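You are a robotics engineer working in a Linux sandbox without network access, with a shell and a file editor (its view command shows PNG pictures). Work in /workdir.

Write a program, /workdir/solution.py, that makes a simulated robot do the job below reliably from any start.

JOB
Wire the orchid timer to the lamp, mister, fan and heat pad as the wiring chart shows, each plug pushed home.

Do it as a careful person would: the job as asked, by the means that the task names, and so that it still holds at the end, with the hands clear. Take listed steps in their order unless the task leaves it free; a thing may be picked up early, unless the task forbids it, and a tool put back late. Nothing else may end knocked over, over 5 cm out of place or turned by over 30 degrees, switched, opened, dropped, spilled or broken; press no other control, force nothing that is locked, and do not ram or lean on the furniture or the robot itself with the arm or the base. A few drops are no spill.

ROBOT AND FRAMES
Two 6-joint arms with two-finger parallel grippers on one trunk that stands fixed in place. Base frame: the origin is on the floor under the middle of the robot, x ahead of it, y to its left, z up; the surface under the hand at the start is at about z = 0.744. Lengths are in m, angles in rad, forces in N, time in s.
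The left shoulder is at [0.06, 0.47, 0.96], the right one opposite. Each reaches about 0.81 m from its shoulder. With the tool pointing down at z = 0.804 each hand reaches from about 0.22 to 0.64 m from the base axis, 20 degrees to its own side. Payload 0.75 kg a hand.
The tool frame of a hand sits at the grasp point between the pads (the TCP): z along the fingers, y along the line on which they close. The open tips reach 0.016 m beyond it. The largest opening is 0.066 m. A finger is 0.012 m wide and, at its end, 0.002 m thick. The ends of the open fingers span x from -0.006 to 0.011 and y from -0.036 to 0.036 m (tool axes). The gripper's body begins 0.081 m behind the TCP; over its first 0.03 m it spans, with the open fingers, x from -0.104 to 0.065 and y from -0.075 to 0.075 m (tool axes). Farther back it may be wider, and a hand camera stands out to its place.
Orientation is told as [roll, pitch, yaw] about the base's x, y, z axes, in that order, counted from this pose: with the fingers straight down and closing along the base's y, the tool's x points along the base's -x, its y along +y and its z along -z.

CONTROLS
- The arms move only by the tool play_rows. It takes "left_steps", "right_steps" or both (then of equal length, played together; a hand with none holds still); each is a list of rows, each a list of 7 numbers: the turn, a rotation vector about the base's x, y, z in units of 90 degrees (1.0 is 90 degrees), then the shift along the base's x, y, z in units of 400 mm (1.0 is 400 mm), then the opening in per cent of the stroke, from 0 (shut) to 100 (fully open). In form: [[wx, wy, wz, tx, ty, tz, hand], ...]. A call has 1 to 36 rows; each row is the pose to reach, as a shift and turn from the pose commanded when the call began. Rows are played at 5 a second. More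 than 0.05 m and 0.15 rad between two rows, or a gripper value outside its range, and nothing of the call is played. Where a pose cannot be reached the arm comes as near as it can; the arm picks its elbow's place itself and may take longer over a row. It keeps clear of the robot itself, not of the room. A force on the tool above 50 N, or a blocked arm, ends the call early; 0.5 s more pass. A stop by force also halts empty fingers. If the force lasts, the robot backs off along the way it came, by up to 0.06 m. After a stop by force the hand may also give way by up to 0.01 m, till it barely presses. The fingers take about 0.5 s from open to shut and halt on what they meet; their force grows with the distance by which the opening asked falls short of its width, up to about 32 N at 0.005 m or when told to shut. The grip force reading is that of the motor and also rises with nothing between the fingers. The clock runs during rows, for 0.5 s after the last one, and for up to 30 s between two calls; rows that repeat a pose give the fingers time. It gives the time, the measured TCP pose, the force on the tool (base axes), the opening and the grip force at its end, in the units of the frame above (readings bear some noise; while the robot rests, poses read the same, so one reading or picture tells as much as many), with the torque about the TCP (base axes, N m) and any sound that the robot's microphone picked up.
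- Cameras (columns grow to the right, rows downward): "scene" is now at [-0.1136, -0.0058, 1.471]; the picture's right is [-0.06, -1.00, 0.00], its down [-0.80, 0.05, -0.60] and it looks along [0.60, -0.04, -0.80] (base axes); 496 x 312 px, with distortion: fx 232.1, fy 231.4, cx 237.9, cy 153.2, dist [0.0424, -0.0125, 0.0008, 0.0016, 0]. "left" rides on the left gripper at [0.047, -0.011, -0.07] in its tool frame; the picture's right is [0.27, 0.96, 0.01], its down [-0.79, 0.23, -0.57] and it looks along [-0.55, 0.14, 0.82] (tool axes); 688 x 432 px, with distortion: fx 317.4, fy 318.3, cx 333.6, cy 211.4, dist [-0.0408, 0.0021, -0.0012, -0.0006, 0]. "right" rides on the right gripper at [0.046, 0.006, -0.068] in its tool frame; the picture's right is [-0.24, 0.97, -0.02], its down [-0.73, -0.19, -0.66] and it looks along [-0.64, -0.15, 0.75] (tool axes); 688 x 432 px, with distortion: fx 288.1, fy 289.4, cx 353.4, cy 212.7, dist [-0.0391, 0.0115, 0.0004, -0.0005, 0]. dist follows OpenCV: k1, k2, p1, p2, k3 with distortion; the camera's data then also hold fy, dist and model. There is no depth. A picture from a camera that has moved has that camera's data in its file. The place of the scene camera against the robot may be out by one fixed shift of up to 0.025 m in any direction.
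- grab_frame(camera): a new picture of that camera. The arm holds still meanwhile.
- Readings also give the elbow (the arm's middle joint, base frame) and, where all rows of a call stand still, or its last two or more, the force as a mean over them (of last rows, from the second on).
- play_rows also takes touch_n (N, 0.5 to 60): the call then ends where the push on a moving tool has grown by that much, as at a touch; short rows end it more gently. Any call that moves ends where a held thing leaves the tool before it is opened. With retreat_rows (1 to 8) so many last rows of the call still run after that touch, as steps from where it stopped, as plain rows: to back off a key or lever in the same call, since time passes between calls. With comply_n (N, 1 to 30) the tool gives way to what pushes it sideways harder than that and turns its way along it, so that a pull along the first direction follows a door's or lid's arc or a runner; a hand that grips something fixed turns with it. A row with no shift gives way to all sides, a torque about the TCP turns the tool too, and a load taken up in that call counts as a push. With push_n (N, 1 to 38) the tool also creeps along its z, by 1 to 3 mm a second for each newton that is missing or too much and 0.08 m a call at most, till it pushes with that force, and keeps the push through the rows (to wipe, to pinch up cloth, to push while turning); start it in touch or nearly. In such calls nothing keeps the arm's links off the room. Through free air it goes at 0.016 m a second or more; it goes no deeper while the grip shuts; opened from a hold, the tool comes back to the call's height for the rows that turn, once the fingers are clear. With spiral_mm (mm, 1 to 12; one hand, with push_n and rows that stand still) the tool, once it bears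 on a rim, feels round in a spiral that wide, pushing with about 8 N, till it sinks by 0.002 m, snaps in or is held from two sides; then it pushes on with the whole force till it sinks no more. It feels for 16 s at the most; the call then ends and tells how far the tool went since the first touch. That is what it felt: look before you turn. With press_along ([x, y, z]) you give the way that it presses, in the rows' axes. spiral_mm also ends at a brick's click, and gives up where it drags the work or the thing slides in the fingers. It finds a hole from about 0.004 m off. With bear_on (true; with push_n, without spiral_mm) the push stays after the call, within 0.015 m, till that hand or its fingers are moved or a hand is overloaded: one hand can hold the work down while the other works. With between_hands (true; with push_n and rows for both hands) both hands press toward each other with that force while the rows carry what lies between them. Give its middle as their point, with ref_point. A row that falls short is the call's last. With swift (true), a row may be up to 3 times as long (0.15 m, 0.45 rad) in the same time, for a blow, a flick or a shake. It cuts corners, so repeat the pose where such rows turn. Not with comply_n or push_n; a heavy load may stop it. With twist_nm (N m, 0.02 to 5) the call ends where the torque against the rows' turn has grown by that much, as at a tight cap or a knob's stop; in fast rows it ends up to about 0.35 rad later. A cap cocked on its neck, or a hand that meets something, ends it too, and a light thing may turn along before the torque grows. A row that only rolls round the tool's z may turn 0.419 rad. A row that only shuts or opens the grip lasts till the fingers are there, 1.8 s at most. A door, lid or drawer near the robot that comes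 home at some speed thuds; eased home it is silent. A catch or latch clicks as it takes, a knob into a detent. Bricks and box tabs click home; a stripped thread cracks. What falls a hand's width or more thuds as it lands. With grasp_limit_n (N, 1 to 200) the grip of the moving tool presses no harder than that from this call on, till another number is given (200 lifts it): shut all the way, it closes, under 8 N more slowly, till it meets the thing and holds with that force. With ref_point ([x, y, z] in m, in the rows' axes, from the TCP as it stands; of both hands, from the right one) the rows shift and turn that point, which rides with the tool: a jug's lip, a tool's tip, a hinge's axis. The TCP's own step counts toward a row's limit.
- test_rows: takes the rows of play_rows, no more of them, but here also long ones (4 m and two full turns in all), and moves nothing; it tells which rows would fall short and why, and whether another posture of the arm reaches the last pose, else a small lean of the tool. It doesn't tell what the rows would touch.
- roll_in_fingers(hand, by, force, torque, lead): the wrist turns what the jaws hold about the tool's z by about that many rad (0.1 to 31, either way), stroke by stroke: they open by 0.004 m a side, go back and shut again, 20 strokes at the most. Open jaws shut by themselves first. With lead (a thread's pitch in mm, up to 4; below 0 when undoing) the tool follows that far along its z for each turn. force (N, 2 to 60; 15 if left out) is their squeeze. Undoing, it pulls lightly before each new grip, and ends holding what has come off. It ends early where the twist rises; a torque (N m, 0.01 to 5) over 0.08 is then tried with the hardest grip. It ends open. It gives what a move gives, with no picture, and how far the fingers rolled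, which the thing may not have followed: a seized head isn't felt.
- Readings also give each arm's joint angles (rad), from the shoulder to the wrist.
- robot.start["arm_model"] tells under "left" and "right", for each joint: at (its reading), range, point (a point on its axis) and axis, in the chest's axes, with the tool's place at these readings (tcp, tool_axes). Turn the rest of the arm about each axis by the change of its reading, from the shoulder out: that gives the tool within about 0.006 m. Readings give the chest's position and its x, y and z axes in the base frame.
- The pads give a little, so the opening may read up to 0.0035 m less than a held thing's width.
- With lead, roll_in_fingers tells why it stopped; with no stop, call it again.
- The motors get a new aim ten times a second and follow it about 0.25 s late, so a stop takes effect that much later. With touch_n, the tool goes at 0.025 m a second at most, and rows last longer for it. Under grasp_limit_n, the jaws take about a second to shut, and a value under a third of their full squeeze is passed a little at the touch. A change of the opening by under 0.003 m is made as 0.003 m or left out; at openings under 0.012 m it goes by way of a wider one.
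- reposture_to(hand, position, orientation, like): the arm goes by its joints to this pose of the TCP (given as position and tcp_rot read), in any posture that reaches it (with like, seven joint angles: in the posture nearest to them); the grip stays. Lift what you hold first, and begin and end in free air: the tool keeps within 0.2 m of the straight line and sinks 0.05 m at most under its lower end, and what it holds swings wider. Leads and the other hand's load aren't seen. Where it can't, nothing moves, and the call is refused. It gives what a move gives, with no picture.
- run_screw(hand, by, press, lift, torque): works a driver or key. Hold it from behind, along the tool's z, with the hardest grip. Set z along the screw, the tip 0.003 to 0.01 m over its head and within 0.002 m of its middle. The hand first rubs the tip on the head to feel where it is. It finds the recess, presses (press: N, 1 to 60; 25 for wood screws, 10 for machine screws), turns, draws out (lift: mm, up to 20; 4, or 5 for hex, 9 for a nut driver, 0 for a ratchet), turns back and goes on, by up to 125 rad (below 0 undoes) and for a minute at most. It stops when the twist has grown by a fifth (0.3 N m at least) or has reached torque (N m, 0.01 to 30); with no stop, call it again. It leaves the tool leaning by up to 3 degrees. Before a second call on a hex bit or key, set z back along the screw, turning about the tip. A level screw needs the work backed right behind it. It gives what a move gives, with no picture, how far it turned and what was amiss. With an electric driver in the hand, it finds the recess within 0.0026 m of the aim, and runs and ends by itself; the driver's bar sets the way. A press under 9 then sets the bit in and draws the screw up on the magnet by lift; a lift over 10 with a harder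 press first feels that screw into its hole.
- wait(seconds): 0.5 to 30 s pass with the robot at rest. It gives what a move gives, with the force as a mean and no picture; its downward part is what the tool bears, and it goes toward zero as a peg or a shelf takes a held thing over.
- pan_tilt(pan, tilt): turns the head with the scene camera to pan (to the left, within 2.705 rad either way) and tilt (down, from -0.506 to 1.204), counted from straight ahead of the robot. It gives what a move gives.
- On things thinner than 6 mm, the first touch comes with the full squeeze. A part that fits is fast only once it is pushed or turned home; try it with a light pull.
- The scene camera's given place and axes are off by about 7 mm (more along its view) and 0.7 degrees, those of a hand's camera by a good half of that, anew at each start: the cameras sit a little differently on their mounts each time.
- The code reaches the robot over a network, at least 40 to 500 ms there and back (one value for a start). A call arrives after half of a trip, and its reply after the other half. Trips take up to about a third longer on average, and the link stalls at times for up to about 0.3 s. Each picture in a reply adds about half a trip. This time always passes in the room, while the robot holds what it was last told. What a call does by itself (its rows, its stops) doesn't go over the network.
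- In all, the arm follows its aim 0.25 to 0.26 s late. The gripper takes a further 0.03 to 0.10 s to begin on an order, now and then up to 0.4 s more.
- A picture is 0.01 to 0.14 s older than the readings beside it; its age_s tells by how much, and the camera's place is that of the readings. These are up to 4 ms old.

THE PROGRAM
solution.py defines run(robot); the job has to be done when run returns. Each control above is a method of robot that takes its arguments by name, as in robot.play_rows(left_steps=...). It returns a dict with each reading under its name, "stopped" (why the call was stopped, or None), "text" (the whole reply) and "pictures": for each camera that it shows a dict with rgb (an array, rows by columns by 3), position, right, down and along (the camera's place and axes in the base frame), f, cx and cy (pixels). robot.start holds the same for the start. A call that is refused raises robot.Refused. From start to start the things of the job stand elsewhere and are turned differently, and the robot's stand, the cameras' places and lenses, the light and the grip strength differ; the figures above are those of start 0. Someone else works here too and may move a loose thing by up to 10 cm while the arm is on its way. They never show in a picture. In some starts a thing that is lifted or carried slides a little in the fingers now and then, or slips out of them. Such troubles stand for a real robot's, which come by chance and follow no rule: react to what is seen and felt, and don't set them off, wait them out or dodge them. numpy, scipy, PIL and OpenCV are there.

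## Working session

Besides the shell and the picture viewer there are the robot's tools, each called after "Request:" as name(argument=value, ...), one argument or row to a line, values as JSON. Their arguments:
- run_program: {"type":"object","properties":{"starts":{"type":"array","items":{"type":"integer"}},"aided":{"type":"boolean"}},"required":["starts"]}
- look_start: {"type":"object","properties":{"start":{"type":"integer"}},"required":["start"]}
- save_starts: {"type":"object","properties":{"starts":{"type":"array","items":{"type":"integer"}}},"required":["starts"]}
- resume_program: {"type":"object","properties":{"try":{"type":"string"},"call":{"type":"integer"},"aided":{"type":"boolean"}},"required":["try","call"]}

Start 0 reads:
time: 0.0
left_position: [0.3499, 0.0367, 1.0134]
left_tcp_rot: [0.017, 0.01, -0.005]
left_ft_force: [0.8, -2.7, 1.4]
left_moment: [0.04, -0.03, -0.01]
left_width: 0.066
left_finger_force: 0.1
left_joint angles: [0.981, 0.653, 0.0, 0.747, 0.0, 1.763, 0.974]
left_elbow: [0.188, 0.279, 1.162]
right_position: [0.3219, -0.2668, 1.0729]
right_tcp_rot: [-0.011, 0.01, 0.002]
right_ft_force: [-0.2, 0.4, 0.2]
right_moment: [0.0, 0.02, -0.02]
right_width: 0.066
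right_finger_force: 0.0
right_joint angles: [0.66, -0.082, 0.0, 1.625, 0.0, 1.614, 0.658]
right_elbow: [0.0871, -0.449, 1.2641]
chest position: [-0.0, 0.0002, 0.96]
chest axes: [[1.0, -0.0001, 0.0], [0.0001, 1.0, 0.0], [0.0, 0.0, 1.0]]
head pan, tilt: [-0.061, 0.932]
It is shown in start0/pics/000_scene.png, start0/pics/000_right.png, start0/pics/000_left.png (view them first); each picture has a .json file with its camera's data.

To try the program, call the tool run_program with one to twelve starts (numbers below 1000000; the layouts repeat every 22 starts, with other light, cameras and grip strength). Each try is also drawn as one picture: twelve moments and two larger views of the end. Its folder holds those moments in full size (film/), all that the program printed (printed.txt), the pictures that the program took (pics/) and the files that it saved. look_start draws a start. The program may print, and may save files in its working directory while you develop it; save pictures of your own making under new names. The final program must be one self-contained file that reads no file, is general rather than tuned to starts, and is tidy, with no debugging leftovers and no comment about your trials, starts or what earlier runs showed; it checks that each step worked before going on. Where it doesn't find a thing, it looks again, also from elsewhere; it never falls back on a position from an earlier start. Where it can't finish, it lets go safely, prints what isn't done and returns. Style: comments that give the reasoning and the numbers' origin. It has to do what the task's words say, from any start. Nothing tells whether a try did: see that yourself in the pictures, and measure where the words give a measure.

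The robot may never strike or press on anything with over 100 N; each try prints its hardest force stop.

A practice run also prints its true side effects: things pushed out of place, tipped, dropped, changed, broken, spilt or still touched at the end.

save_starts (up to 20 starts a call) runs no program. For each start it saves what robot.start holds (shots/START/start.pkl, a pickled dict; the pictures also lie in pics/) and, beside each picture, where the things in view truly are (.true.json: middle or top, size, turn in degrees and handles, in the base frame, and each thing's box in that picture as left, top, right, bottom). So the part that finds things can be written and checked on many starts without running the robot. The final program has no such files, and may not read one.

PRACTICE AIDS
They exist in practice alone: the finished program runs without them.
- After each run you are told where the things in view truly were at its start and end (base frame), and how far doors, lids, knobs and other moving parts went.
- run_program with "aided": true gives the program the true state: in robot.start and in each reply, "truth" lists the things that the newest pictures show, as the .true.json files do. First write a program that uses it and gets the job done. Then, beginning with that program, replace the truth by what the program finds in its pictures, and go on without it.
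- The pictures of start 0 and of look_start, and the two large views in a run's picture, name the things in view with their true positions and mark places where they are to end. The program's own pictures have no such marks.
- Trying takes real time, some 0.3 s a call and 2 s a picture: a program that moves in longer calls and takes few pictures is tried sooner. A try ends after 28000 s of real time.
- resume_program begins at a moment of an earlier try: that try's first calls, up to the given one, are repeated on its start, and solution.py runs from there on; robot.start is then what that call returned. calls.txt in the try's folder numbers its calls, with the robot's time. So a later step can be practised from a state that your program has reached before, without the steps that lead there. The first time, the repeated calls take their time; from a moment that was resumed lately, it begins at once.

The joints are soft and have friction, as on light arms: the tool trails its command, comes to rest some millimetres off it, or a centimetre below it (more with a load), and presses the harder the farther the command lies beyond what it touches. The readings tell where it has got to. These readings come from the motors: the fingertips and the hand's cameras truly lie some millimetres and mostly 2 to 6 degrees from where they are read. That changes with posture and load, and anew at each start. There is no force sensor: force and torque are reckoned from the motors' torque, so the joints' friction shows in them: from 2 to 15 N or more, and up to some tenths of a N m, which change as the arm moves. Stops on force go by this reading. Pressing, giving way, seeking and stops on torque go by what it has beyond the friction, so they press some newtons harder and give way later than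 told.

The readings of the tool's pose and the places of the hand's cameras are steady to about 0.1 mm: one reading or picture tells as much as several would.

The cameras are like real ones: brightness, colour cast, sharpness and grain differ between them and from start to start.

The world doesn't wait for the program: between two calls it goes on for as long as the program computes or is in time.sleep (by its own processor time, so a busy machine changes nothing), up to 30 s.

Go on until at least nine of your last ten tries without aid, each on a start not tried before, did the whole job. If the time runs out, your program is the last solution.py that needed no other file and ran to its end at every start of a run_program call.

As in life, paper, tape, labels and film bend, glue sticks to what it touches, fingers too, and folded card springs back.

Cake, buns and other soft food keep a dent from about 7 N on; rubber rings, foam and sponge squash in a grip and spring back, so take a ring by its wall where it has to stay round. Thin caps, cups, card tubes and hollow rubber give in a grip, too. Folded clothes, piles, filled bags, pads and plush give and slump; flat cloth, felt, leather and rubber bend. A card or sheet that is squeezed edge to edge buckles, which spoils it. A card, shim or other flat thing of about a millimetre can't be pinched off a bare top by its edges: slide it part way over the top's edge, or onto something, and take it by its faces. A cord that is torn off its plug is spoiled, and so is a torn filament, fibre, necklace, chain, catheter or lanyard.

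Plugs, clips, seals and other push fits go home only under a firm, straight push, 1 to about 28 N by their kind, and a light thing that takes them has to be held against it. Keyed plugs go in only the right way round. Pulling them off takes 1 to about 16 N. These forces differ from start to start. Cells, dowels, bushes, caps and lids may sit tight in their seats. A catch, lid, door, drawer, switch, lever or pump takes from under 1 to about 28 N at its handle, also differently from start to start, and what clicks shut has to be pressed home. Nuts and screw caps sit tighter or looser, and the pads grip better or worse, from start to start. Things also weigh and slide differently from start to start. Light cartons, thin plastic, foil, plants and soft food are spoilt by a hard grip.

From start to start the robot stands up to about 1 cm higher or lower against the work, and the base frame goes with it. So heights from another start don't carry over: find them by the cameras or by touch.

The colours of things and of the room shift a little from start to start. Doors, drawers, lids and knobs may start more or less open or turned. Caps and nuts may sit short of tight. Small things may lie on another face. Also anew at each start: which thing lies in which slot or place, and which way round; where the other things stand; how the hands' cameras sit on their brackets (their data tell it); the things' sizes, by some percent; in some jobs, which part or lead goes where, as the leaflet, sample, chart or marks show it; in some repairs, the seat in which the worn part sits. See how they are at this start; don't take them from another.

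```bash
cd /workdir && ls -laR . | head -50 && cat start0/pics/*.json && nproc && free -g && python3 -c "import cv2, scipy, numpy; print(cv2.__version__, scipy.__version__, numpy.__version__)"
```

```text
.:
total 16
drwxr-xr-x  4 agent agent 4096 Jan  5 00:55 .
drwxr-xr-x 22 root  root  4096 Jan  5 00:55 ..
drwxr-xr-x  2 agent agent 4096 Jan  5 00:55 pics
drwxr-xr-x  3 agent agent 4096 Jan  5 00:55 start0

./pics:
total 8
drwxr-xr-x 2 agent agent 4096 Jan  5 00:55 .
drwxr-xr-x 4 agent agent 4096 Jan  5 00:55 ..

./start0:
total 12
drwxr-xr-x 3 agent agent 4096 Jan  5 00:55 .
drwxr-xr-x 4 agent agent 4096 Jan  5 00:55 ..
drwxr-xr-x 2 agent agent 4096 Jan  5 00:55 pics

./start0/pics:
total 1036
drwxr-xr-x 2 agent agent   4096 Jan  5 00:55 .
drwxr-xr-x 3 agent agent   4096 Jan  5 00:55 ..
-rw-r--r-- 1 agent agent    278 Jan  1  1970 000_left.json
-rw-r--r-- 1 agent agent 412103 Jan  1  1970 000_left.png
-rw-r--r-- 1 agent agent    277 Jan  1  1970 000_right.json
-rw-r--r-- 1 agent agent 368722 Jan  1  1970 000_right.png
-rw-r--r-- 1 agent agent    276 Jan  1  1970 000_scene.json
-rw-r--r-- 1 agent agent 252230 Jan  1  1970 000_scene.png
{"position": [0.3025, 0.0253, 1.0847], "right": [-0.2649, 0.9642, 0.0057], "down": [0.7963, 0.2153, 0.5653], "along": [0.5438, 0.1543, -0.8249], "f": 317.4, "cx": 333.6, "cy": 211.4, "fy": 318.3, "dist": [-0.0408, 0.0021, -0.0012, -0.0006, 0], "model": "radial", "age_s": 0.023}{"position": [0.2762, -0.261, 1.1416], "right": [0.2388, 0.971, 0.0071], "down": [0.7337, -0.1851, 0.6538], "along": [0.6362, -0.1509, -0.7566], "f": 288.1, "cx": 353.4, "cy": 212.7, "fy": 289.4, "dist": [-0.0391, 0.0115, 0.0004, -0.0005, 0], "model": "radial", "age_s": 0.042}{"position": [-0.1136, -0.0058, 1.471], "right": [-0.0619, -0.9981, 0.0], "down": [-0.8009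, 0.0497, -0.5967], "along": [0.5956, -0.037, -0.8025], "f": 232.1, "cx": 237.9, "cy": 153.2, "fy": 231.4, "dist": [0.0424, -0.0125, 0.0008, 0.0016, 0], "model": "radial", "age_s": 0.02}2
               total        used        free      shared  buff/cache   available
Mem:               3           0           3           0           0           3
Swap:              0           0           0
4.12.0 1.16.1 2.3.5
```

View /workdir/start0/pics/000_scene.png

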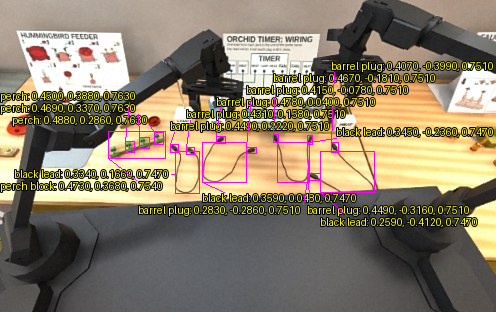

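View /workdir/start0/pics/000_right.png

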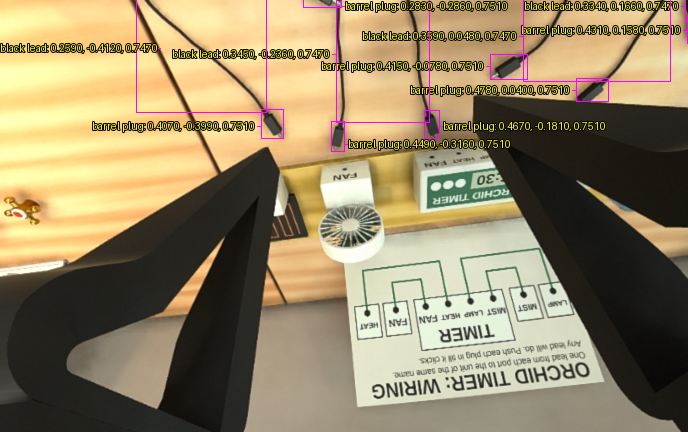

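View /workdir/start0/pics/000_left.png

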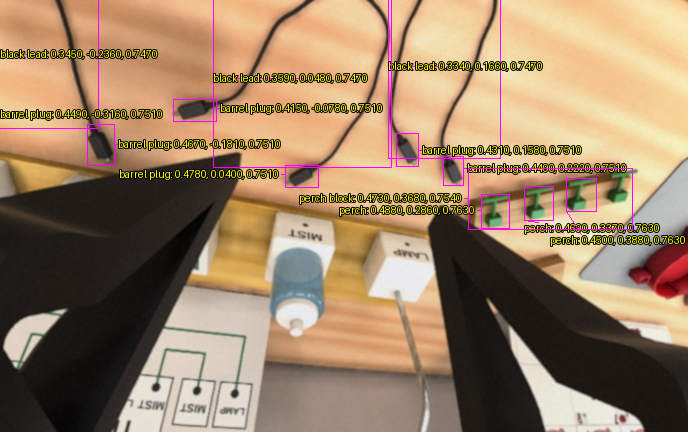

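Request:
save_starts(
  starts=[0,1,2,3,4,5,6,7,8,9,10,11,12,13,14,15,16,17,18,19],
)

```text
shots/0: start.pkl, pics/000_scene.true.json, pics/000_right.true.json, pics/000_left.true.json
shots/1: start.pkl, pics/000_scene.true.json, pics/000_right.true.json, pics/000_left.true.json
shots/2: start.pkl, pics/000_scene.true.json, pics/000_right.true.json, pics/000_left.true.json
shots/3: start.pkl, pics/000_scene.true.json, pics/000_right.true.json, pics/000_left.true.json
shots/4: start.pkl, pics/000_scene.true.json, pics/000_right.true.json, pics/000_left.true.json
shots/5: start.pkl, pics/000_scene.true.json, pics/000_right.true.json, pics/000_left.true.json
shots/6: start.pkl, pics/000_scene.true.json, pics/000_right.true.json, pics/000_left.true.json
shots/7: start.pkl, pics/000_scene.true.json, pics/000_right.true.json, pics/000_left.true.json
shots/8: start.pkl, pics/000_scene.true.json, pics/000_right.true.json, pics/000_left.true.json
shots/9: start.pkl, pics/000_scene.true.json, pics/000_right.true.json, pics/000_left.true.json
shots/10: start.pkl, pics/000_scene.true.json, pics/000_right.true.json, pics/000_left.true.json
shots/11: start.pkl, pics/000_scene.true.json, pics/000_right.true.json, pics/000_left.true.json
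shots/12: start.pkl, pics/000_scene.true.json, pics/000_right.true.json, pics/000_left.true.json
shots/13: start.pkl, pics/000_scene.true.json, pics/000_right.true.json, pics/000_left.true.json
shots/14: start.pkl, pics/000_scene.true.json, pics/000_right.true.json, pics/000_left.true.json
shots/15: start.pkl, pics/000_scene.true.json, pics/000_right.true.json, pics/000_left.true.json
shots/16: start.pkl, pics/000_scene.true.json, pics/000_right.true.json, pics/000_left.true.json
shots/17: start.pkl, pics/000_scene.true.json, pics/000_right.true.json, pics/000_left.true.json
shots/18: start.pkl, pics/000_scene.true.json, pics/000_right.true.json, pics/000_left.true.json
shots/19: start.pkl, pics/000_scene.true.json, pics/000_right.true.json, pics/000_left.true.json
```

Request:
look_start(
  start=1,
)

```text
time: 0.0
left_position: [0.3262, 0.135, 1.0428]
left_tcp_rot: [0.011, 0.009, -0.003]
left_ft_force: [-0.1, 0.1, 0.2]
left_moment: [0.04, 0.04, 0.02]
left_width: 0.0659
left_finger_force: 0.1
left_joint angles: [0.899, 0.246, 0.0, 1.306, 0.002, 1.606, 0.894]
left_elbow: [0.1419, 0.3678, 1.2359]
right_position: [0.273, -0.0931, 1.0536]
right_tcp_rot: [-0.012, 0.009, 0.005]
right_ft_force: [1.3, 0.3, 0.2]
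right_moment: [-0.06, 0.01, -0.01]
right_width: 0.0659
right_finger_force: 0.0
right_joint angles: [1.056, 0.267, 0.0, 1.237, 0.002, 1.653, 1.049]
right_elbow: [0.127, -0.3511, 1.234]
chest position: [0.0, -0.0, 0.96]
chest axes: [[1.0, -0.0003, 0.0], [0.0003, 1.0, 0.0], [0.0, 0.0, 1.0]]
head pan, tilt: [-0.215, 0.925]
pictures: runs/002_start1/pics/000_scene.png, runs/002_start1/pics/000_right.png, runs/002_start1/pics/000_left.png
```

```bash
cd /workdir && ls -R shots/0 runs && cat shots/0/pics/000_scene.true.json && python3 -c "
import pickle
d=pickle.load(open('shots/0/start.pkl','rb'))
for k,v in d.items():
    if k!='pictures': print(k, repr(v))
print({k:{kk:(vv if kk!='rgb' else vv.shape) for kk,vv in v.items()} for k,v in d['pictures'].items()})
"
```

```text
runs:
002_start1

runs/002_start1:
pics

runs/002_start1/pics:
000_left.json
000_left.png
000_right.json
000_right.png
000_scene.json
000_scene.png

shots/0:
pics
start.pkl

shots/0/pics:
000_left.json
000_left.png
000_left.true.json
000_right.json
000_right.png
000_right.true.json
000_scene.json
000_scene.png
000_scene.true.json
{"time_s": 0.0, "things": [{"name": "black lead", "centre": [0.334, 0.166, 0.747], "corners": [[0.267, 0.195, 0.746], [0.262, 0.142, 0.746], [0.415, 0.144, 0.751], [0.434, 0.208, 0.751]], "top_z": 0.751, "box": [175, 151, 199, 193]}, {"name": "barrel plug", "centre": [0.449, 0.222, 0.751], "size": [0.013, 0.013, 0.046], "yaw": 131.0, "tilt": 90, "foot_top_z": [0.744, 0.757], "box": [170, 144, 178, 152]}, {"name": "barrel plug", "centre": [0.431, 0.158, 0.751], "size": [0.013, 0.013, 0.046], "yaw": 132.0, "tilt": 90, "foot_top_z": [0.744, 0.757], "box": [186, 147, 194, 154]}, {"name": "black lead", "centre": [0.359, 0.048, 0.747], "corners": [[0.289, 0.052, 0.746], [0.407, -0.058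, 0.751], [0.465, 0.056, 0.751], [0.315, 0.106, 0.746]], "top_z": 0.751, "box": [202, 142, 246, 182]}, {"name": "barrel plug", "centre": [0.478, 0.04, 0.751], "size": [0.013, 0.013, 0.046], "yaw": 39.0, "tilt": 90, "foot_top_z": [0.744, 0.757], "box": [216, 136, 225, 143]}, {"name": "barrel plug", "centre": [0.415, -0.078, 0.751], "size": [0.013, 0.013, 0.046], "yaw": 21.0, "tilt": 90, "foot_top_z": [0.744, 0.757], "box": [246, 147, 256, 153]}, {"name": "black lead", "centre": [0.345, -0.236, 0.747], "corners": [[0.273, -0.256, 0.746], [0.431, -0.306, 0.751], [0.447, -0.185, 0.751], [0.285, -0.198, 0.746]], "top_z": 0.751, "box": [277, 142, 309, 182]}, {"name": "barrel plug", "centre": [0.467, -0.181, 0.751], "size": [0.013, 0.013, 0.046], "yaw": 100.0, "tilt": 90, "foot_top_z": [0.744, 0.757], "box": [273, 134, 278, 142]}, {"name": "barrel plug", "centre": [0.449, -0.316, 0.751], "size": [0.013, 0.013, 0.046], "yaw": 62.0, "tilt": 90, "foot_top_z": [0.744, 0.757], "box": [307, 135, 312, 144]}, {"name": "black lead", "centre": [0.259, -0.412, 0.747], "corners": [[0.189, -0.441, 0.746], [0.238, -0.476, 0.746], [0.387, -0.403, 0.751], [0.269, -0.302, 0.751]], "top_z": 0.751, "box": [320, 151, 374, 192]}, {"name": "barrel plug", "centre": [0.283, -0.286, 0.751], "size": [0.013, 0.013, 0.046], "yaw": 139.0, "tilt": 90, "foot_top_z": [0.744, 0.757], "box": [307, 173, 320, 180]}, {"name": "barrel plug", "centre": [0.407, -0.399, 0.751], "size": [0.013, 0.013, 0.046], "yaw": 101.0, "tilt": 90, "foot_top_z": [0.744, 0.757], "box": [331, 142, 338, 152]}, {"name": "perch", "centre": [0.488, 0.286, 0.763], "size": [0.033, 0.04, 0.031], "yaw": -70.0, "tilt": 2, "foot_top_z": [0.747, 0.779], "box": [154, 132, 163, 144]}, {"name": "perch", "centre": [0.469, 0.337, 0.763], "size": [0.033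, 0.04, 0.031], "yaw": -70.0, "tilt": 2, "foot_top_z": [0.747, 0.779], "box": [139, 137, 149, 148]}, {"name": "perch block", "centre": [0.473, 0.368, 0.754], "size": [0.204, 0.039, 0.02], "yaw": -70.0, "tilt": 0, "foot_top_z": [0.744, 0.764], "box": [108, 131, 165, 158]}, {"name": "perch", "centre": [0.45, 0.388, 0.763], "size": [0.033, 0.04, 0.031], "yaw": -70.0, "tilt": 2, "foot_top_z": [0.747, 0.779], "box": [125, 141, 134, 152]}]}stopped None
text 'time: 0.0\nleft_position: [0.3499, 0.0367, 1.0134]\nleft_tcp_rot: [0.017, 0.01, -0.005]\nleft_ft_force: [0.8, -2.7, 1.4]\nleft_moment: [0.04, -0.03, -0.01]\nleft_width: 0.066\nleft_finger_force: 0.1\nleft_joint angles: [0.981, 0.653, 0.0, 0.747, 0.0, 1.763, 0.974]\nleft_elbow: [0.188, 0.279, 1.162]\nright_position: [0.3219, -0.2668, 1.0729]\nright_tcp_rot: [-0.011, 0.01, 0.002]\nright_ft_force: [-0.2, 0.4, 0.2]\nright_moment: [0.0, 0.02, -0.02]\nright_width: 0.066\nright_finger_force: 0.0\nright_joint angles: [0.66, -0.082, 0.0, 1.625, 0.0, 1.614, 0.658]\nright_elbow: [0.0871, -0.449, 1.2641]\nchest position: [-0.0, 0.0002, 0.96]\nchest axes: [[1.0, -0.0001, 0.0], [0.0001, 1.0, 0.0], [0.0, 0.0, 1.0]]\nhead pan, tilt: [-0.061, 0.932]'
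time 0.0
left_position [0.3499, 0.0367, 1.0134]
left_tcp_rot [0.017, 0.01, -0.005]
left_ft_force [0.8, -2.7, 1.4]
left_moment [0.04, -0.03, -0.01]
left_width 0.066
left_finger_force 0.1
left_joint angles [0.981, 0.653, 0.0, 0.747, 0.0, 1.763, 0.974]
left_elbow [0.188, 0.279, 1.162]
right_position [0.3219, -0.2668, 1.0729]
right_tcp_rot [-0.011, 0.01, 0.002]
right_ft_force [-0.2, 0.4, 0.2]
right_moment [0.0, 0.02, -0.02]
right_width 0.066
right_finger_force 0.0
right_joint angles [0.66, -0.082, 0.0, 1.625, 0.0, 1.614, 0.658]
right_elbow [0.0871, -0.449, 1.2641]
chest position [-0.0, 0.0002, 0.96]
chest axes [[1.0, -0.0001, 0.0], [0.0001, 1.0, 0.0], [0.0, 0.0, 1.0]]
head pan, tilt [-0.061, 0.932]
arm_model {'left': {'at': [0.98122, 0.65345, 0.0, 0.7463, 0.00035, 1.76243, 0.97459], 'range': [[-3.05433, 3.05433], [-1.81514, 1.22173], [0.0, 0.0], [0.03491, 3.10669], [-3.05433, 3.05433], [-1.8326, 2.19911], [-3.05433, 3.05433]], 'point': [[0.06, 0.47, -0.048], [0.06, 0.47, 0.0], [0.06, 0.47, 0.0], [0.1877, 0.2791, 0.202], [0.2973, 0.1153, 0.236], [0.352, 0.0334, 0.253], [0.3508, 0.0351, 0.1483]], 'axis': [[0.0, 0.0, -1.0], [0.8312, 0.556, 0.0], [0.0, 0.0, 0.0], [0.8312, 0.556, 0.0], [-0.5479, 0.8191, -0.1702], [0.8312, 0.5559, -0.0004], [0.0118, -0.0169, 0.9998]], 'slides': [False, False, False, False, False, False, False], 'tcp': [0.3498, 0.0367, 0.0533], 'tool_axes': [[-0.9999, 0.0059, 0.0111], [0.0061, 0.9998, 0.0168], [-0.011, 0.0169, -0.9998]]}, 'right': {'at': [0.66008, -0.08221, 0.0, 1.62438, -0.00052, 1.6146, 0.65729], 'range': [[-3.05433, 3.05433], [-1.81514, 1.22173], [0.0, 0.0], [0.03491, 3.10669], [-3.05433, 3.05433], [-1.8326, 2.19911], [-3.05433, 3.05433]], 'point': [[0.06, -0.47, -0.0481], [0.06, -0.47, 0.0], [0.06, -0.47, 0.0], [0.0874, -0.4487, 0.3039], [0.2453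, -0.3261, 0.3096], [0.3243, -0.2648, 0.3125], [0.3231, -0.2658, 0.2077]], 'axis': [[0.0, 0.0, 1.0], [-0.6132, 0.7899, 0.0], [0.0, 0.0, 0.0], [-0.6132, 0.7899, 0.0], [0.7896, 0.613, 0.0286], [-0.6132, 0.7899, -0.0005], [-0.0117, -0.0097, -0.9999]], 'slides': [False, False, False, False, False, False, False], 'tcp': [0.322, -0.2667, 0.1127], 'tool_axes': [[-0.9999, -0.002, 0.0109], [-0.0022, 1.0, -0.0096], [-0.0109, -0.0097, -0.9999]]}}
{'scene': {'position': array([-0.1136, -0.0058,  1.471 ]), 'right': array([-0.0619, -0.9981,  0.    ]), 'down': array([-0.8009,  0.0497, -0.5967]), 'along': array([ 0.5956, -0.037 , -0.8025]), 'f': 232.1, 'cx': 237.9, 'cy': 153.2, 'fy': 231.4, 'dist': array([ 0.0424, -0.0125,  0.0008,  0.0016,  0.    ]), 'model': 'radial', 'age_s': 0.02, 'rgb': (312, 496, 3)}, 'right': {'position': array([ 0.2762, -0.261 ,  1.1416]), 'right': array([0.2388, 0.971 , 0.0071]), 'down': array([ 0.7337, -0.1851,  0.6538]), 'along': array([ 0.6362, -0.1509, -0.7566]), 'f': 288.1, 'cx': 353.4, 'cy': 212.7, 'fy': 289.4, 'dist': array([-0.0391,  0.0115,  0.0004, -0.0005,  0.    ]), 'model': 'radial', 'age_s': 0.042, 'rgb': (432, 688, 3)}, 'left': {'position': array([0.3025, 0.0253, 1.0847]), 'right': array([-0.2649,  0.9642,  0.0057]), 'down': array([0.7963, 0.2153, 0.5653]), 'along': array([ 0.5438,  0.1543, -0.8249]), 'f': 317.4, 'cx': 333.6, 'cy': 211.4, 'fy': 318.3, 'dist': array([-0.0408,  0.0021, -0.0012, -0.0006,  0.    ]), 'model': 'radial', 'age_s': 0.023, 'rgb': (432, 688, 3)}}
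```

View /workdir/runs/002_start1/pics/000_scene.png

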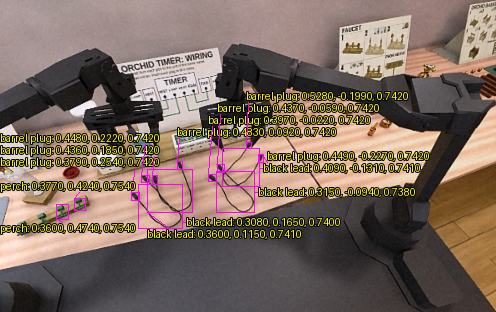

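```bash
cd /workdir && mkdir -p dev view && cat > dev/mont.py <<'E'
import pickle, numpy as np, cv2, sys
def mont(ims, cols):
    h=max(i.shape[0] for i in ims); w=max(i.shape[1] for i in ims)
    rows=(len(ims)+cols-1)//cols
    M=np.zeros((rows*h,cols*w,3),np.uint8)
    for k,i in enumerate(ims):
        if i.ndim==2: i=np.dstack([i]*3)
        M[k//cols*h:k//cols*h+i.shape[0],k%cols*w:k%cols*w+i.shape[1]]=i
    return M
def save(n,im): cv2.imwrite(n,im[...,::-1] if im.ndim==3 else im)
if __name__=='__main__':
    D=[pickle.load(open(f'shots/{s}/start.pkl','rb')) for s in range(20)]
    save('view/scenes_a.jpg',mont([d['pictures']['scene']['rgb'] for d in D[:12]],3))
    save('view/left_a.jpg',mont([d['pictures'][c]['rgb'][::-1,::-1] for d in D[:3] for c in('left','right')],2))
    for s,d in enumerate(D):
        print(s,[(c,p['rgb'].shape[:2],p['f'],p['cx'],p['cy']) for c,p in d['pictures'].items()], d['pictures']['scene']['position'], d['head pan, tilt'])
E
python3 dev/mont.py
```

```text
0 [('scene', (312, 496), 232.1, 237.9, 153.2), ('right', (432, 688), 288.1, 353.4, 212.7), ('left', (432, 688), 317.4, 333.6, 211.4)] [-0.1136 -0.0058  1.471 ] [-0.061, 0.932]
1 [('scene', (312, 496), 225.9, 240.6, 162.4), ('right', (432, 688), 263.7, 345.4, 220.6), ('left', (432, 688), 267.3, 346.0, 218.8)] [-0.1151 -0.0199  1.4717] [-0.215, 0.925]
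2 [('scene', (312, 496), 257.7, 242.0, 158.9), ('right', (432, 688), 294.6, 343.5, 220.4), ('left', (432, 688), 258.0, 328.8, 220.3)] [-0.1161  0.0106  1.4688] [0.117, 0.956]
3 [('scene', (312, 496), 224.9, 247.5, 162.4), ('right', (432, 688), 296.3, 352.3, 208.5), ('left', (432, 688), 268.1, 339.2, 218.3)] [-0.111   0.0376  1.4832] [0.374, 0.808]
4 [('scene', (312, 496), 246.8, 250.2, 151.1), ('right', (432, 688), 279.5, 342.8, 210.8), ('left', (432, 688), 302.8, 338.1, 216.9)] [-0.1203 -0.0197  1.4661] [-0.223, 0.986]
5 [('scene', (312, 496), 204.5, 248.3, 161.4), ('right', (432, 688), 319.4, 350.0, 216.1), ('left', (432, 688), 280.3, 351.4, 217.9)] [-0.1117  0.026   1.4772] [0.267, 0.867]
6 [('scene', (312, 496), 214.5, 250.5, 153.0), ('right', (432, 688), 349.6, 334.4, 206.8), ('left', (432, 688), 327.4, 343.3, 203.0)] [-0.1257 -0.0124  1.4599] [-0.152, 1.058]
7 [('scene', (312, 496), 222.4, 251.8, 157.1), ('right', (432, 688), 295.7, 348.6, 214.1), ('left', (432, 688), 349.8, 362.7, 216.5)] [-0.1149 -0.0163  1.471 ] [-0.175, 0.932]
8 [('scene', (312, 496), 226.2, 250.4, 149.3), ('right', (432, 688), 323.7, 355.8, 209.5), ('left', (432, 688), 243.7, 339.5, 217.7)] [-1.2130e-01  2.0000e-04  1.4632e+00] [0.002, 1.019]
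9 [('scene', (312, 496), 227.9, 246.5, 158.6), ('right', (432, 688), 309.1, 323.4, 219.4), ('left', (432, 688), 270.6, 355.7, 228.8)] [-0.116   0.0123  1.4692] [0.134, 0.951]
10 [('scene', (312, 496), 256.3, 246.9, 156.8), ('right', (432, 688), 307.6, 357.5, 209.9), ('left', (432, 688), 300.5, 359.4, 213.8)] [-0.108   0.02    1.4801] [0.199, 0.838]
11 [('scene', (312, 496), 190.4, 257.8, 157.8), ('right', (432, 688), 328.4, 342.6, 203.0), ('left', (432, 688), 315.7, 351.1, 206.6)] [-0.114   0.0034  1.4705] [0.037, 0.937]
12 [('scene', (312, 496), 193.5, 245.6, 159.0), ('right', (432, 688), 293.3, 336.4, 228.0), ('left', (432, 688), 316.0, 346.8, 221.4)] [-0.1141 -0.0191  1.4725] [-0.202, 0.916]
13 [('scene', (312, 496), 199.4, 235.0, 157.6), ('right', (432, 688), 345.7, 336.0, 215.4), ('left', (432, 688), 285.7, 355.4, 219.7)] [-0.1084 -0.025   1.4813] [-0.25, 0.827]
14 [('scene', (312, 496), 207.4, 248.4, 157.2), ('right', (432, 688), 246.9, 344.6, 215.1), ('left', (432, 688), 341.4, 352.1, 218.8)] [-0.1205  0.0152  1.4651] [0.175, 0.998]
15 [('scene', (312, 496), 232.6, 246.9, 153.5), ('right', (432, 688), 284.4, 344.6, 218.7), ('left', (432, 688), 288.4, 348.9, 219.3)] [-0.1152  0.0225  1.4722] [0.241, 0.92]
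16 [('scene', (312, 496), 193.6, 253.8, 154.0), ('right', (432, 688), 269.2, 344.4, 222.6), ('left', (432, 688), 282.1, 345.9, 217.2)] [-0.1255 -0.026   1.463 ] [-0.309, 1.021]
17 [('scene', (312, 496), 259.9, 260.9, 147.7), ('right', (432, 688), 330.7, 346.7, 221.4), ('left', (432, 688), 330.4, 338.6, 203.0)] [-0.1123  0.0103  1.4729] [0.108, 0.911]
18 [('scene', (312, 496), 208.8, 244.6, 163.6), ('right', (432, 688), 291.7, 351.2, 215.3), ('left', (432, 688), 321.7, 346.3, 218.8)] [-0.1391  0.0273  1.4529] [0.382, 1.15]
19 [('scene', (312, 496), 210.0, 249.6, 156.8), ('right', (432, 688), 308.3, 333.1, 218.9), ('left', (432, 688), 298.9, 345.1, 226.1)] [-0.1088 -0.0319  1.4833] [-0.314, 0.808]
```

View /workdir/view/scenes_a.jpg

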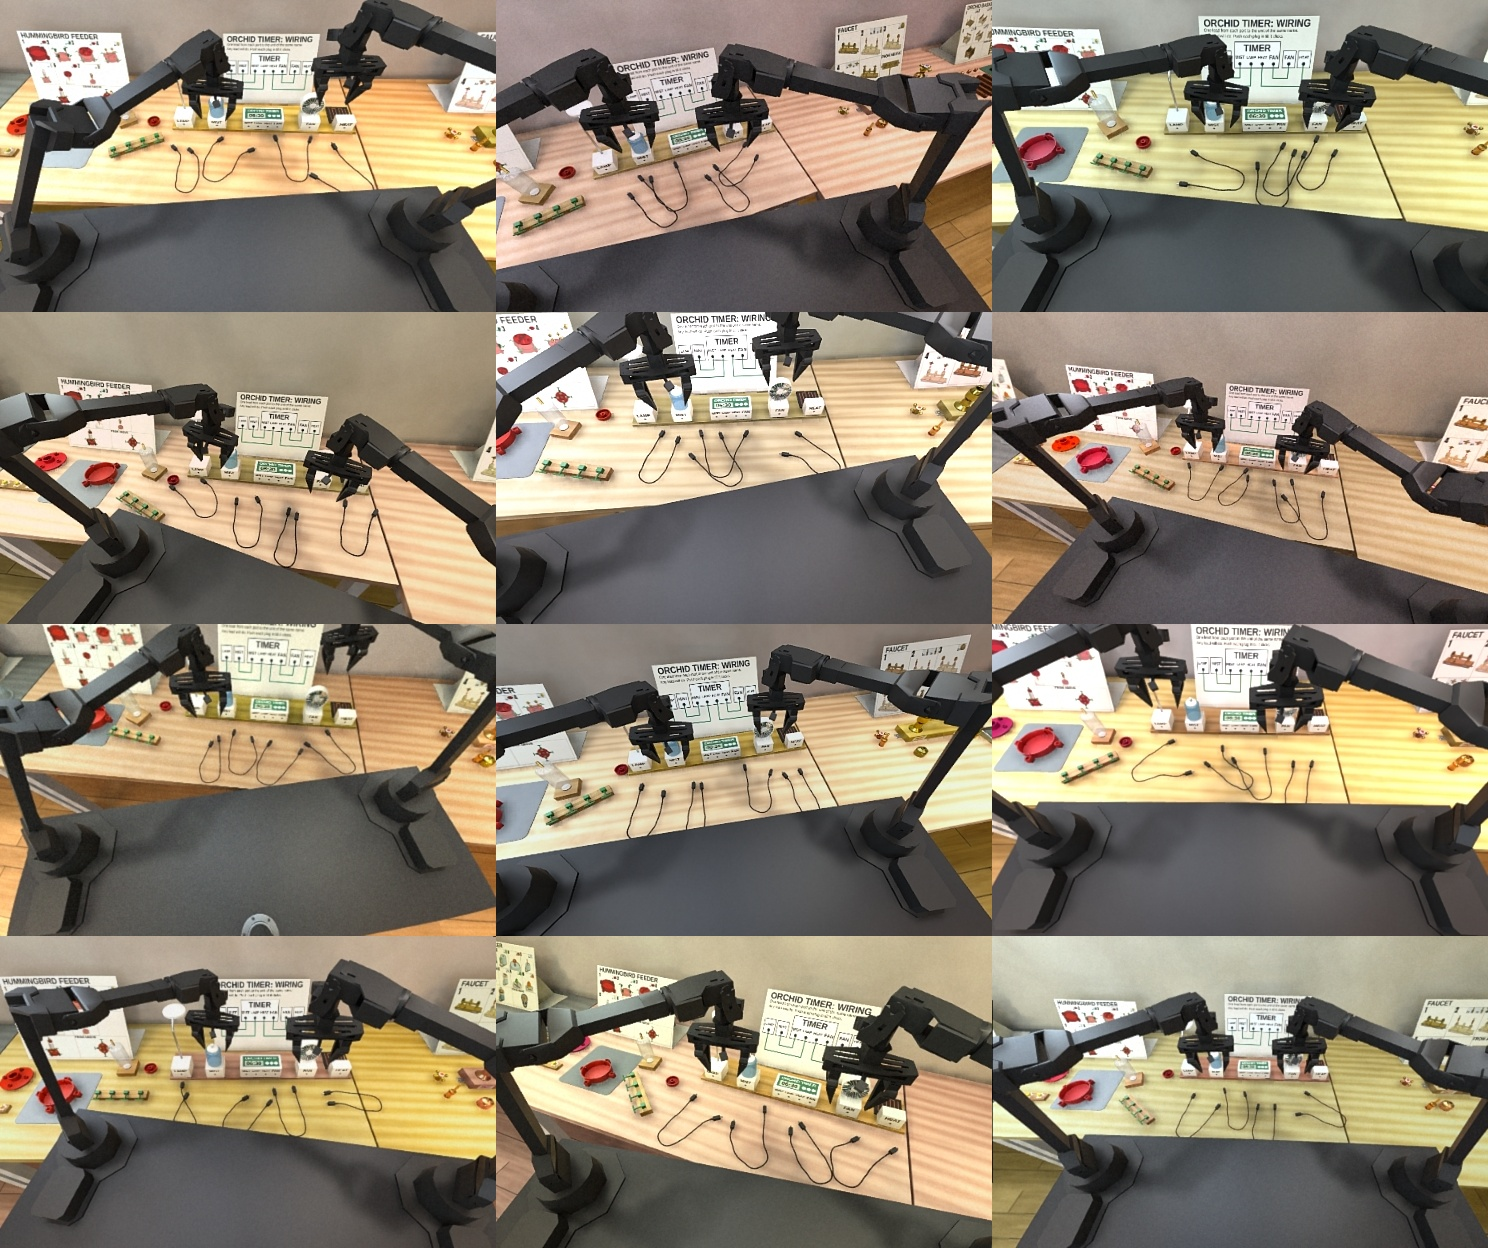

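View /workdir/view/left_a.jpg

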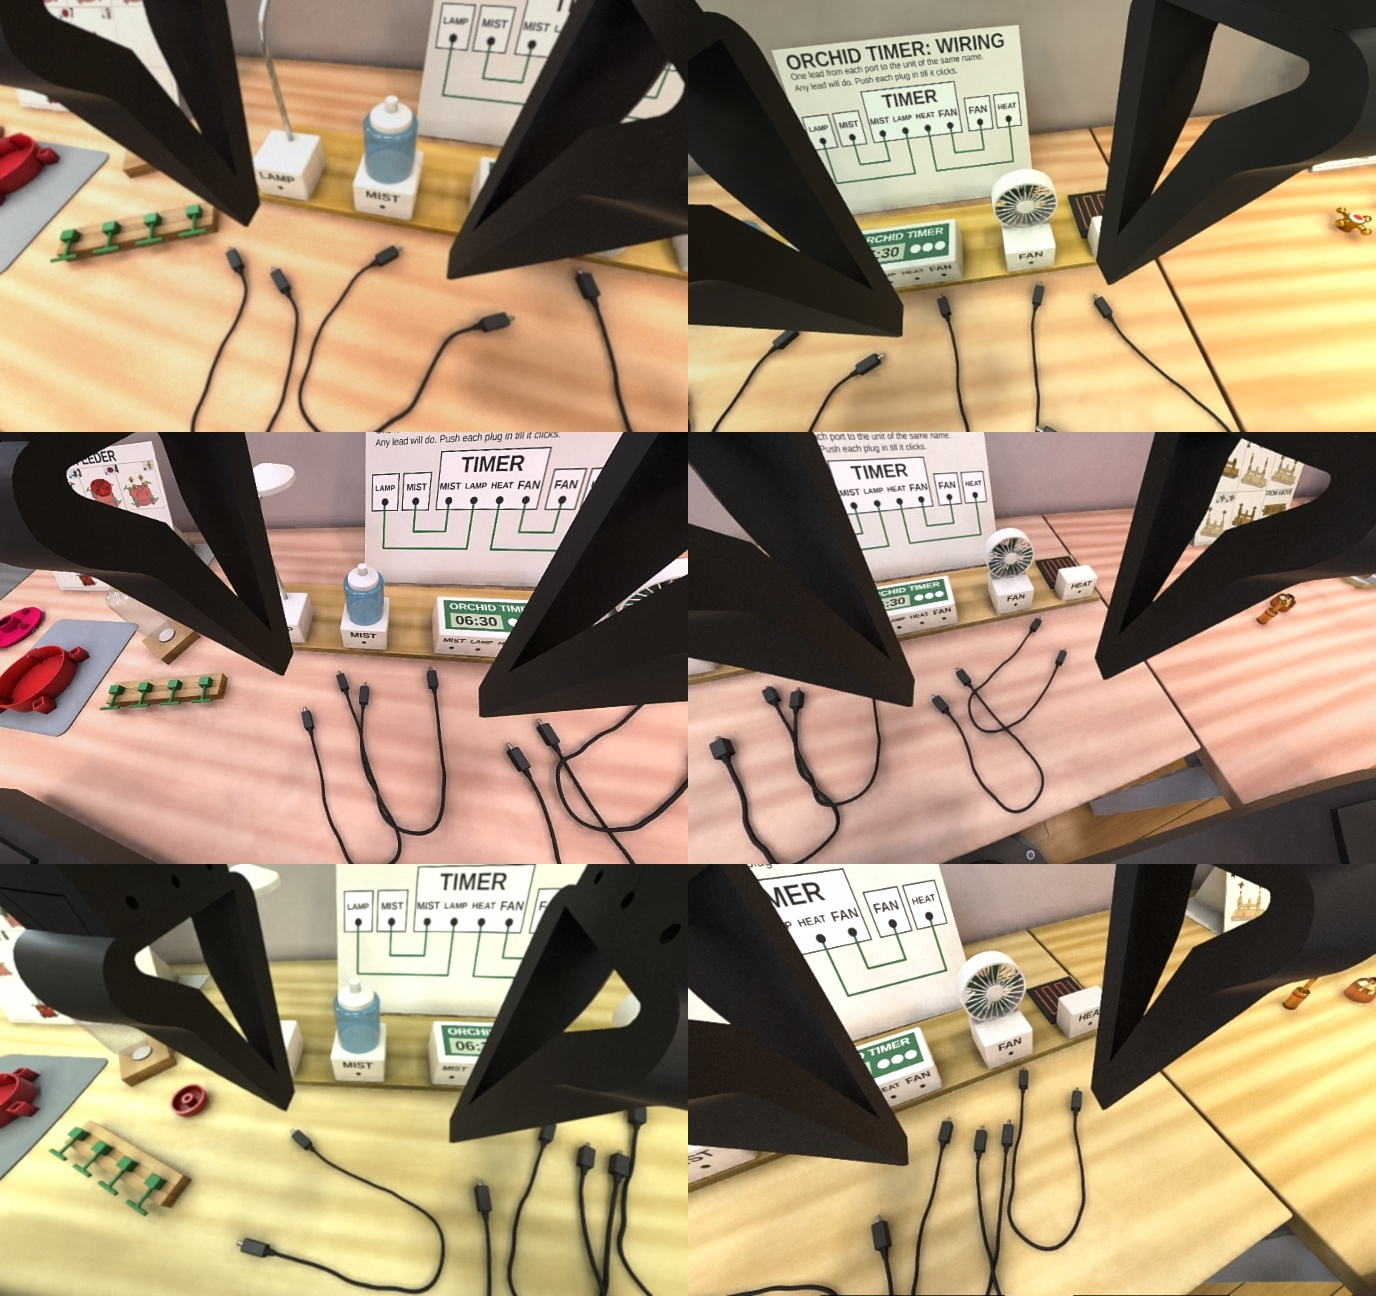

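Request:
save_starts(
  starts=[20,21,22,23,24,25,44,45,46,100,101,102,103,1004,1005,5006,77007,88008,123456,999999],
)

```text
shots/20: start.pkl, pics/000_scene.true.json, pics/000_right.true.json, pics/000_left.true.json
shots/21: start.pkl, pics/000_scene.true.json, pics/000_right.true.json, pics/000_left.true.json
shots/22: start.pkl, pics/000_scene.true.json, pics/000_right.true.json, pics/000_left.true.json
shots/23: start.pkl, pics/000_scene.true.json, pics/000_right.true.json, pics/000_left.true.json
shots/24: start.pkl, pics/000_scene.true.json, pics/000_right.true.json, pics/000_left.true.json
shots/25: start.pkl, pics/000_scene.true.json, pics/000_right.true.json, pics/000_left.true.json
shots/44: start.pkl, pics/000_scene.true.json, pics/000_right.true.json, pics/000_left.true.json
shots/45: start.pkl, pics/000_scene.true.json, pics/000_right.true.json, pics/000_left.true.json
shots/46: start.pkl, pics/000_scene.true.json, pics/000_right.true.json, pics/000_left.true.json
shots/100: start.pkl, pics/000_scene.true.json, pics/000_right.true.json, pics/000_left.true.json
shots/101: start.pkl, pics/000_scene.true.json, pics/000_right.true.json, pics/000_left.true.json
shots/102: start.pkl, pics/000_scene.true.json, pics/000_right.true.json, pics/000_left.true.json
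shots/103: start.pkl, pics/000_scene.true.json, pics/000_right.true.json, pics/000_left.true.json
shots/1004: start.pkl, pics/000_scene.true.json, pics/000_right.true.json, pics/000_left.true.json
shots/1005: start.pkl, pics/000_scene.true.json, pics/000_right.true.json, pics/000_left.true.json
shots/5006: start.pkl, pics/000_scene.true.json, pics/000_right.true.json, pics/000_left.true.json
shots/77007: start.pkl, pics/000_scene.true.json, pics/000_right.true.json, pics/000_left.true.json
shots/88008: start.pkl, pics/000_scene.true.json, pics/000_right.true.json, pics/000_left.true.json
shots/123456: start.pkl, pics/000_scene.true.json, pics/000_right.true.json, pics/000_left.true.json
shots/999999: start.pkl, pics/000_scene.true.json, pics/000_right.true.json, pics/000_left.true.json
```

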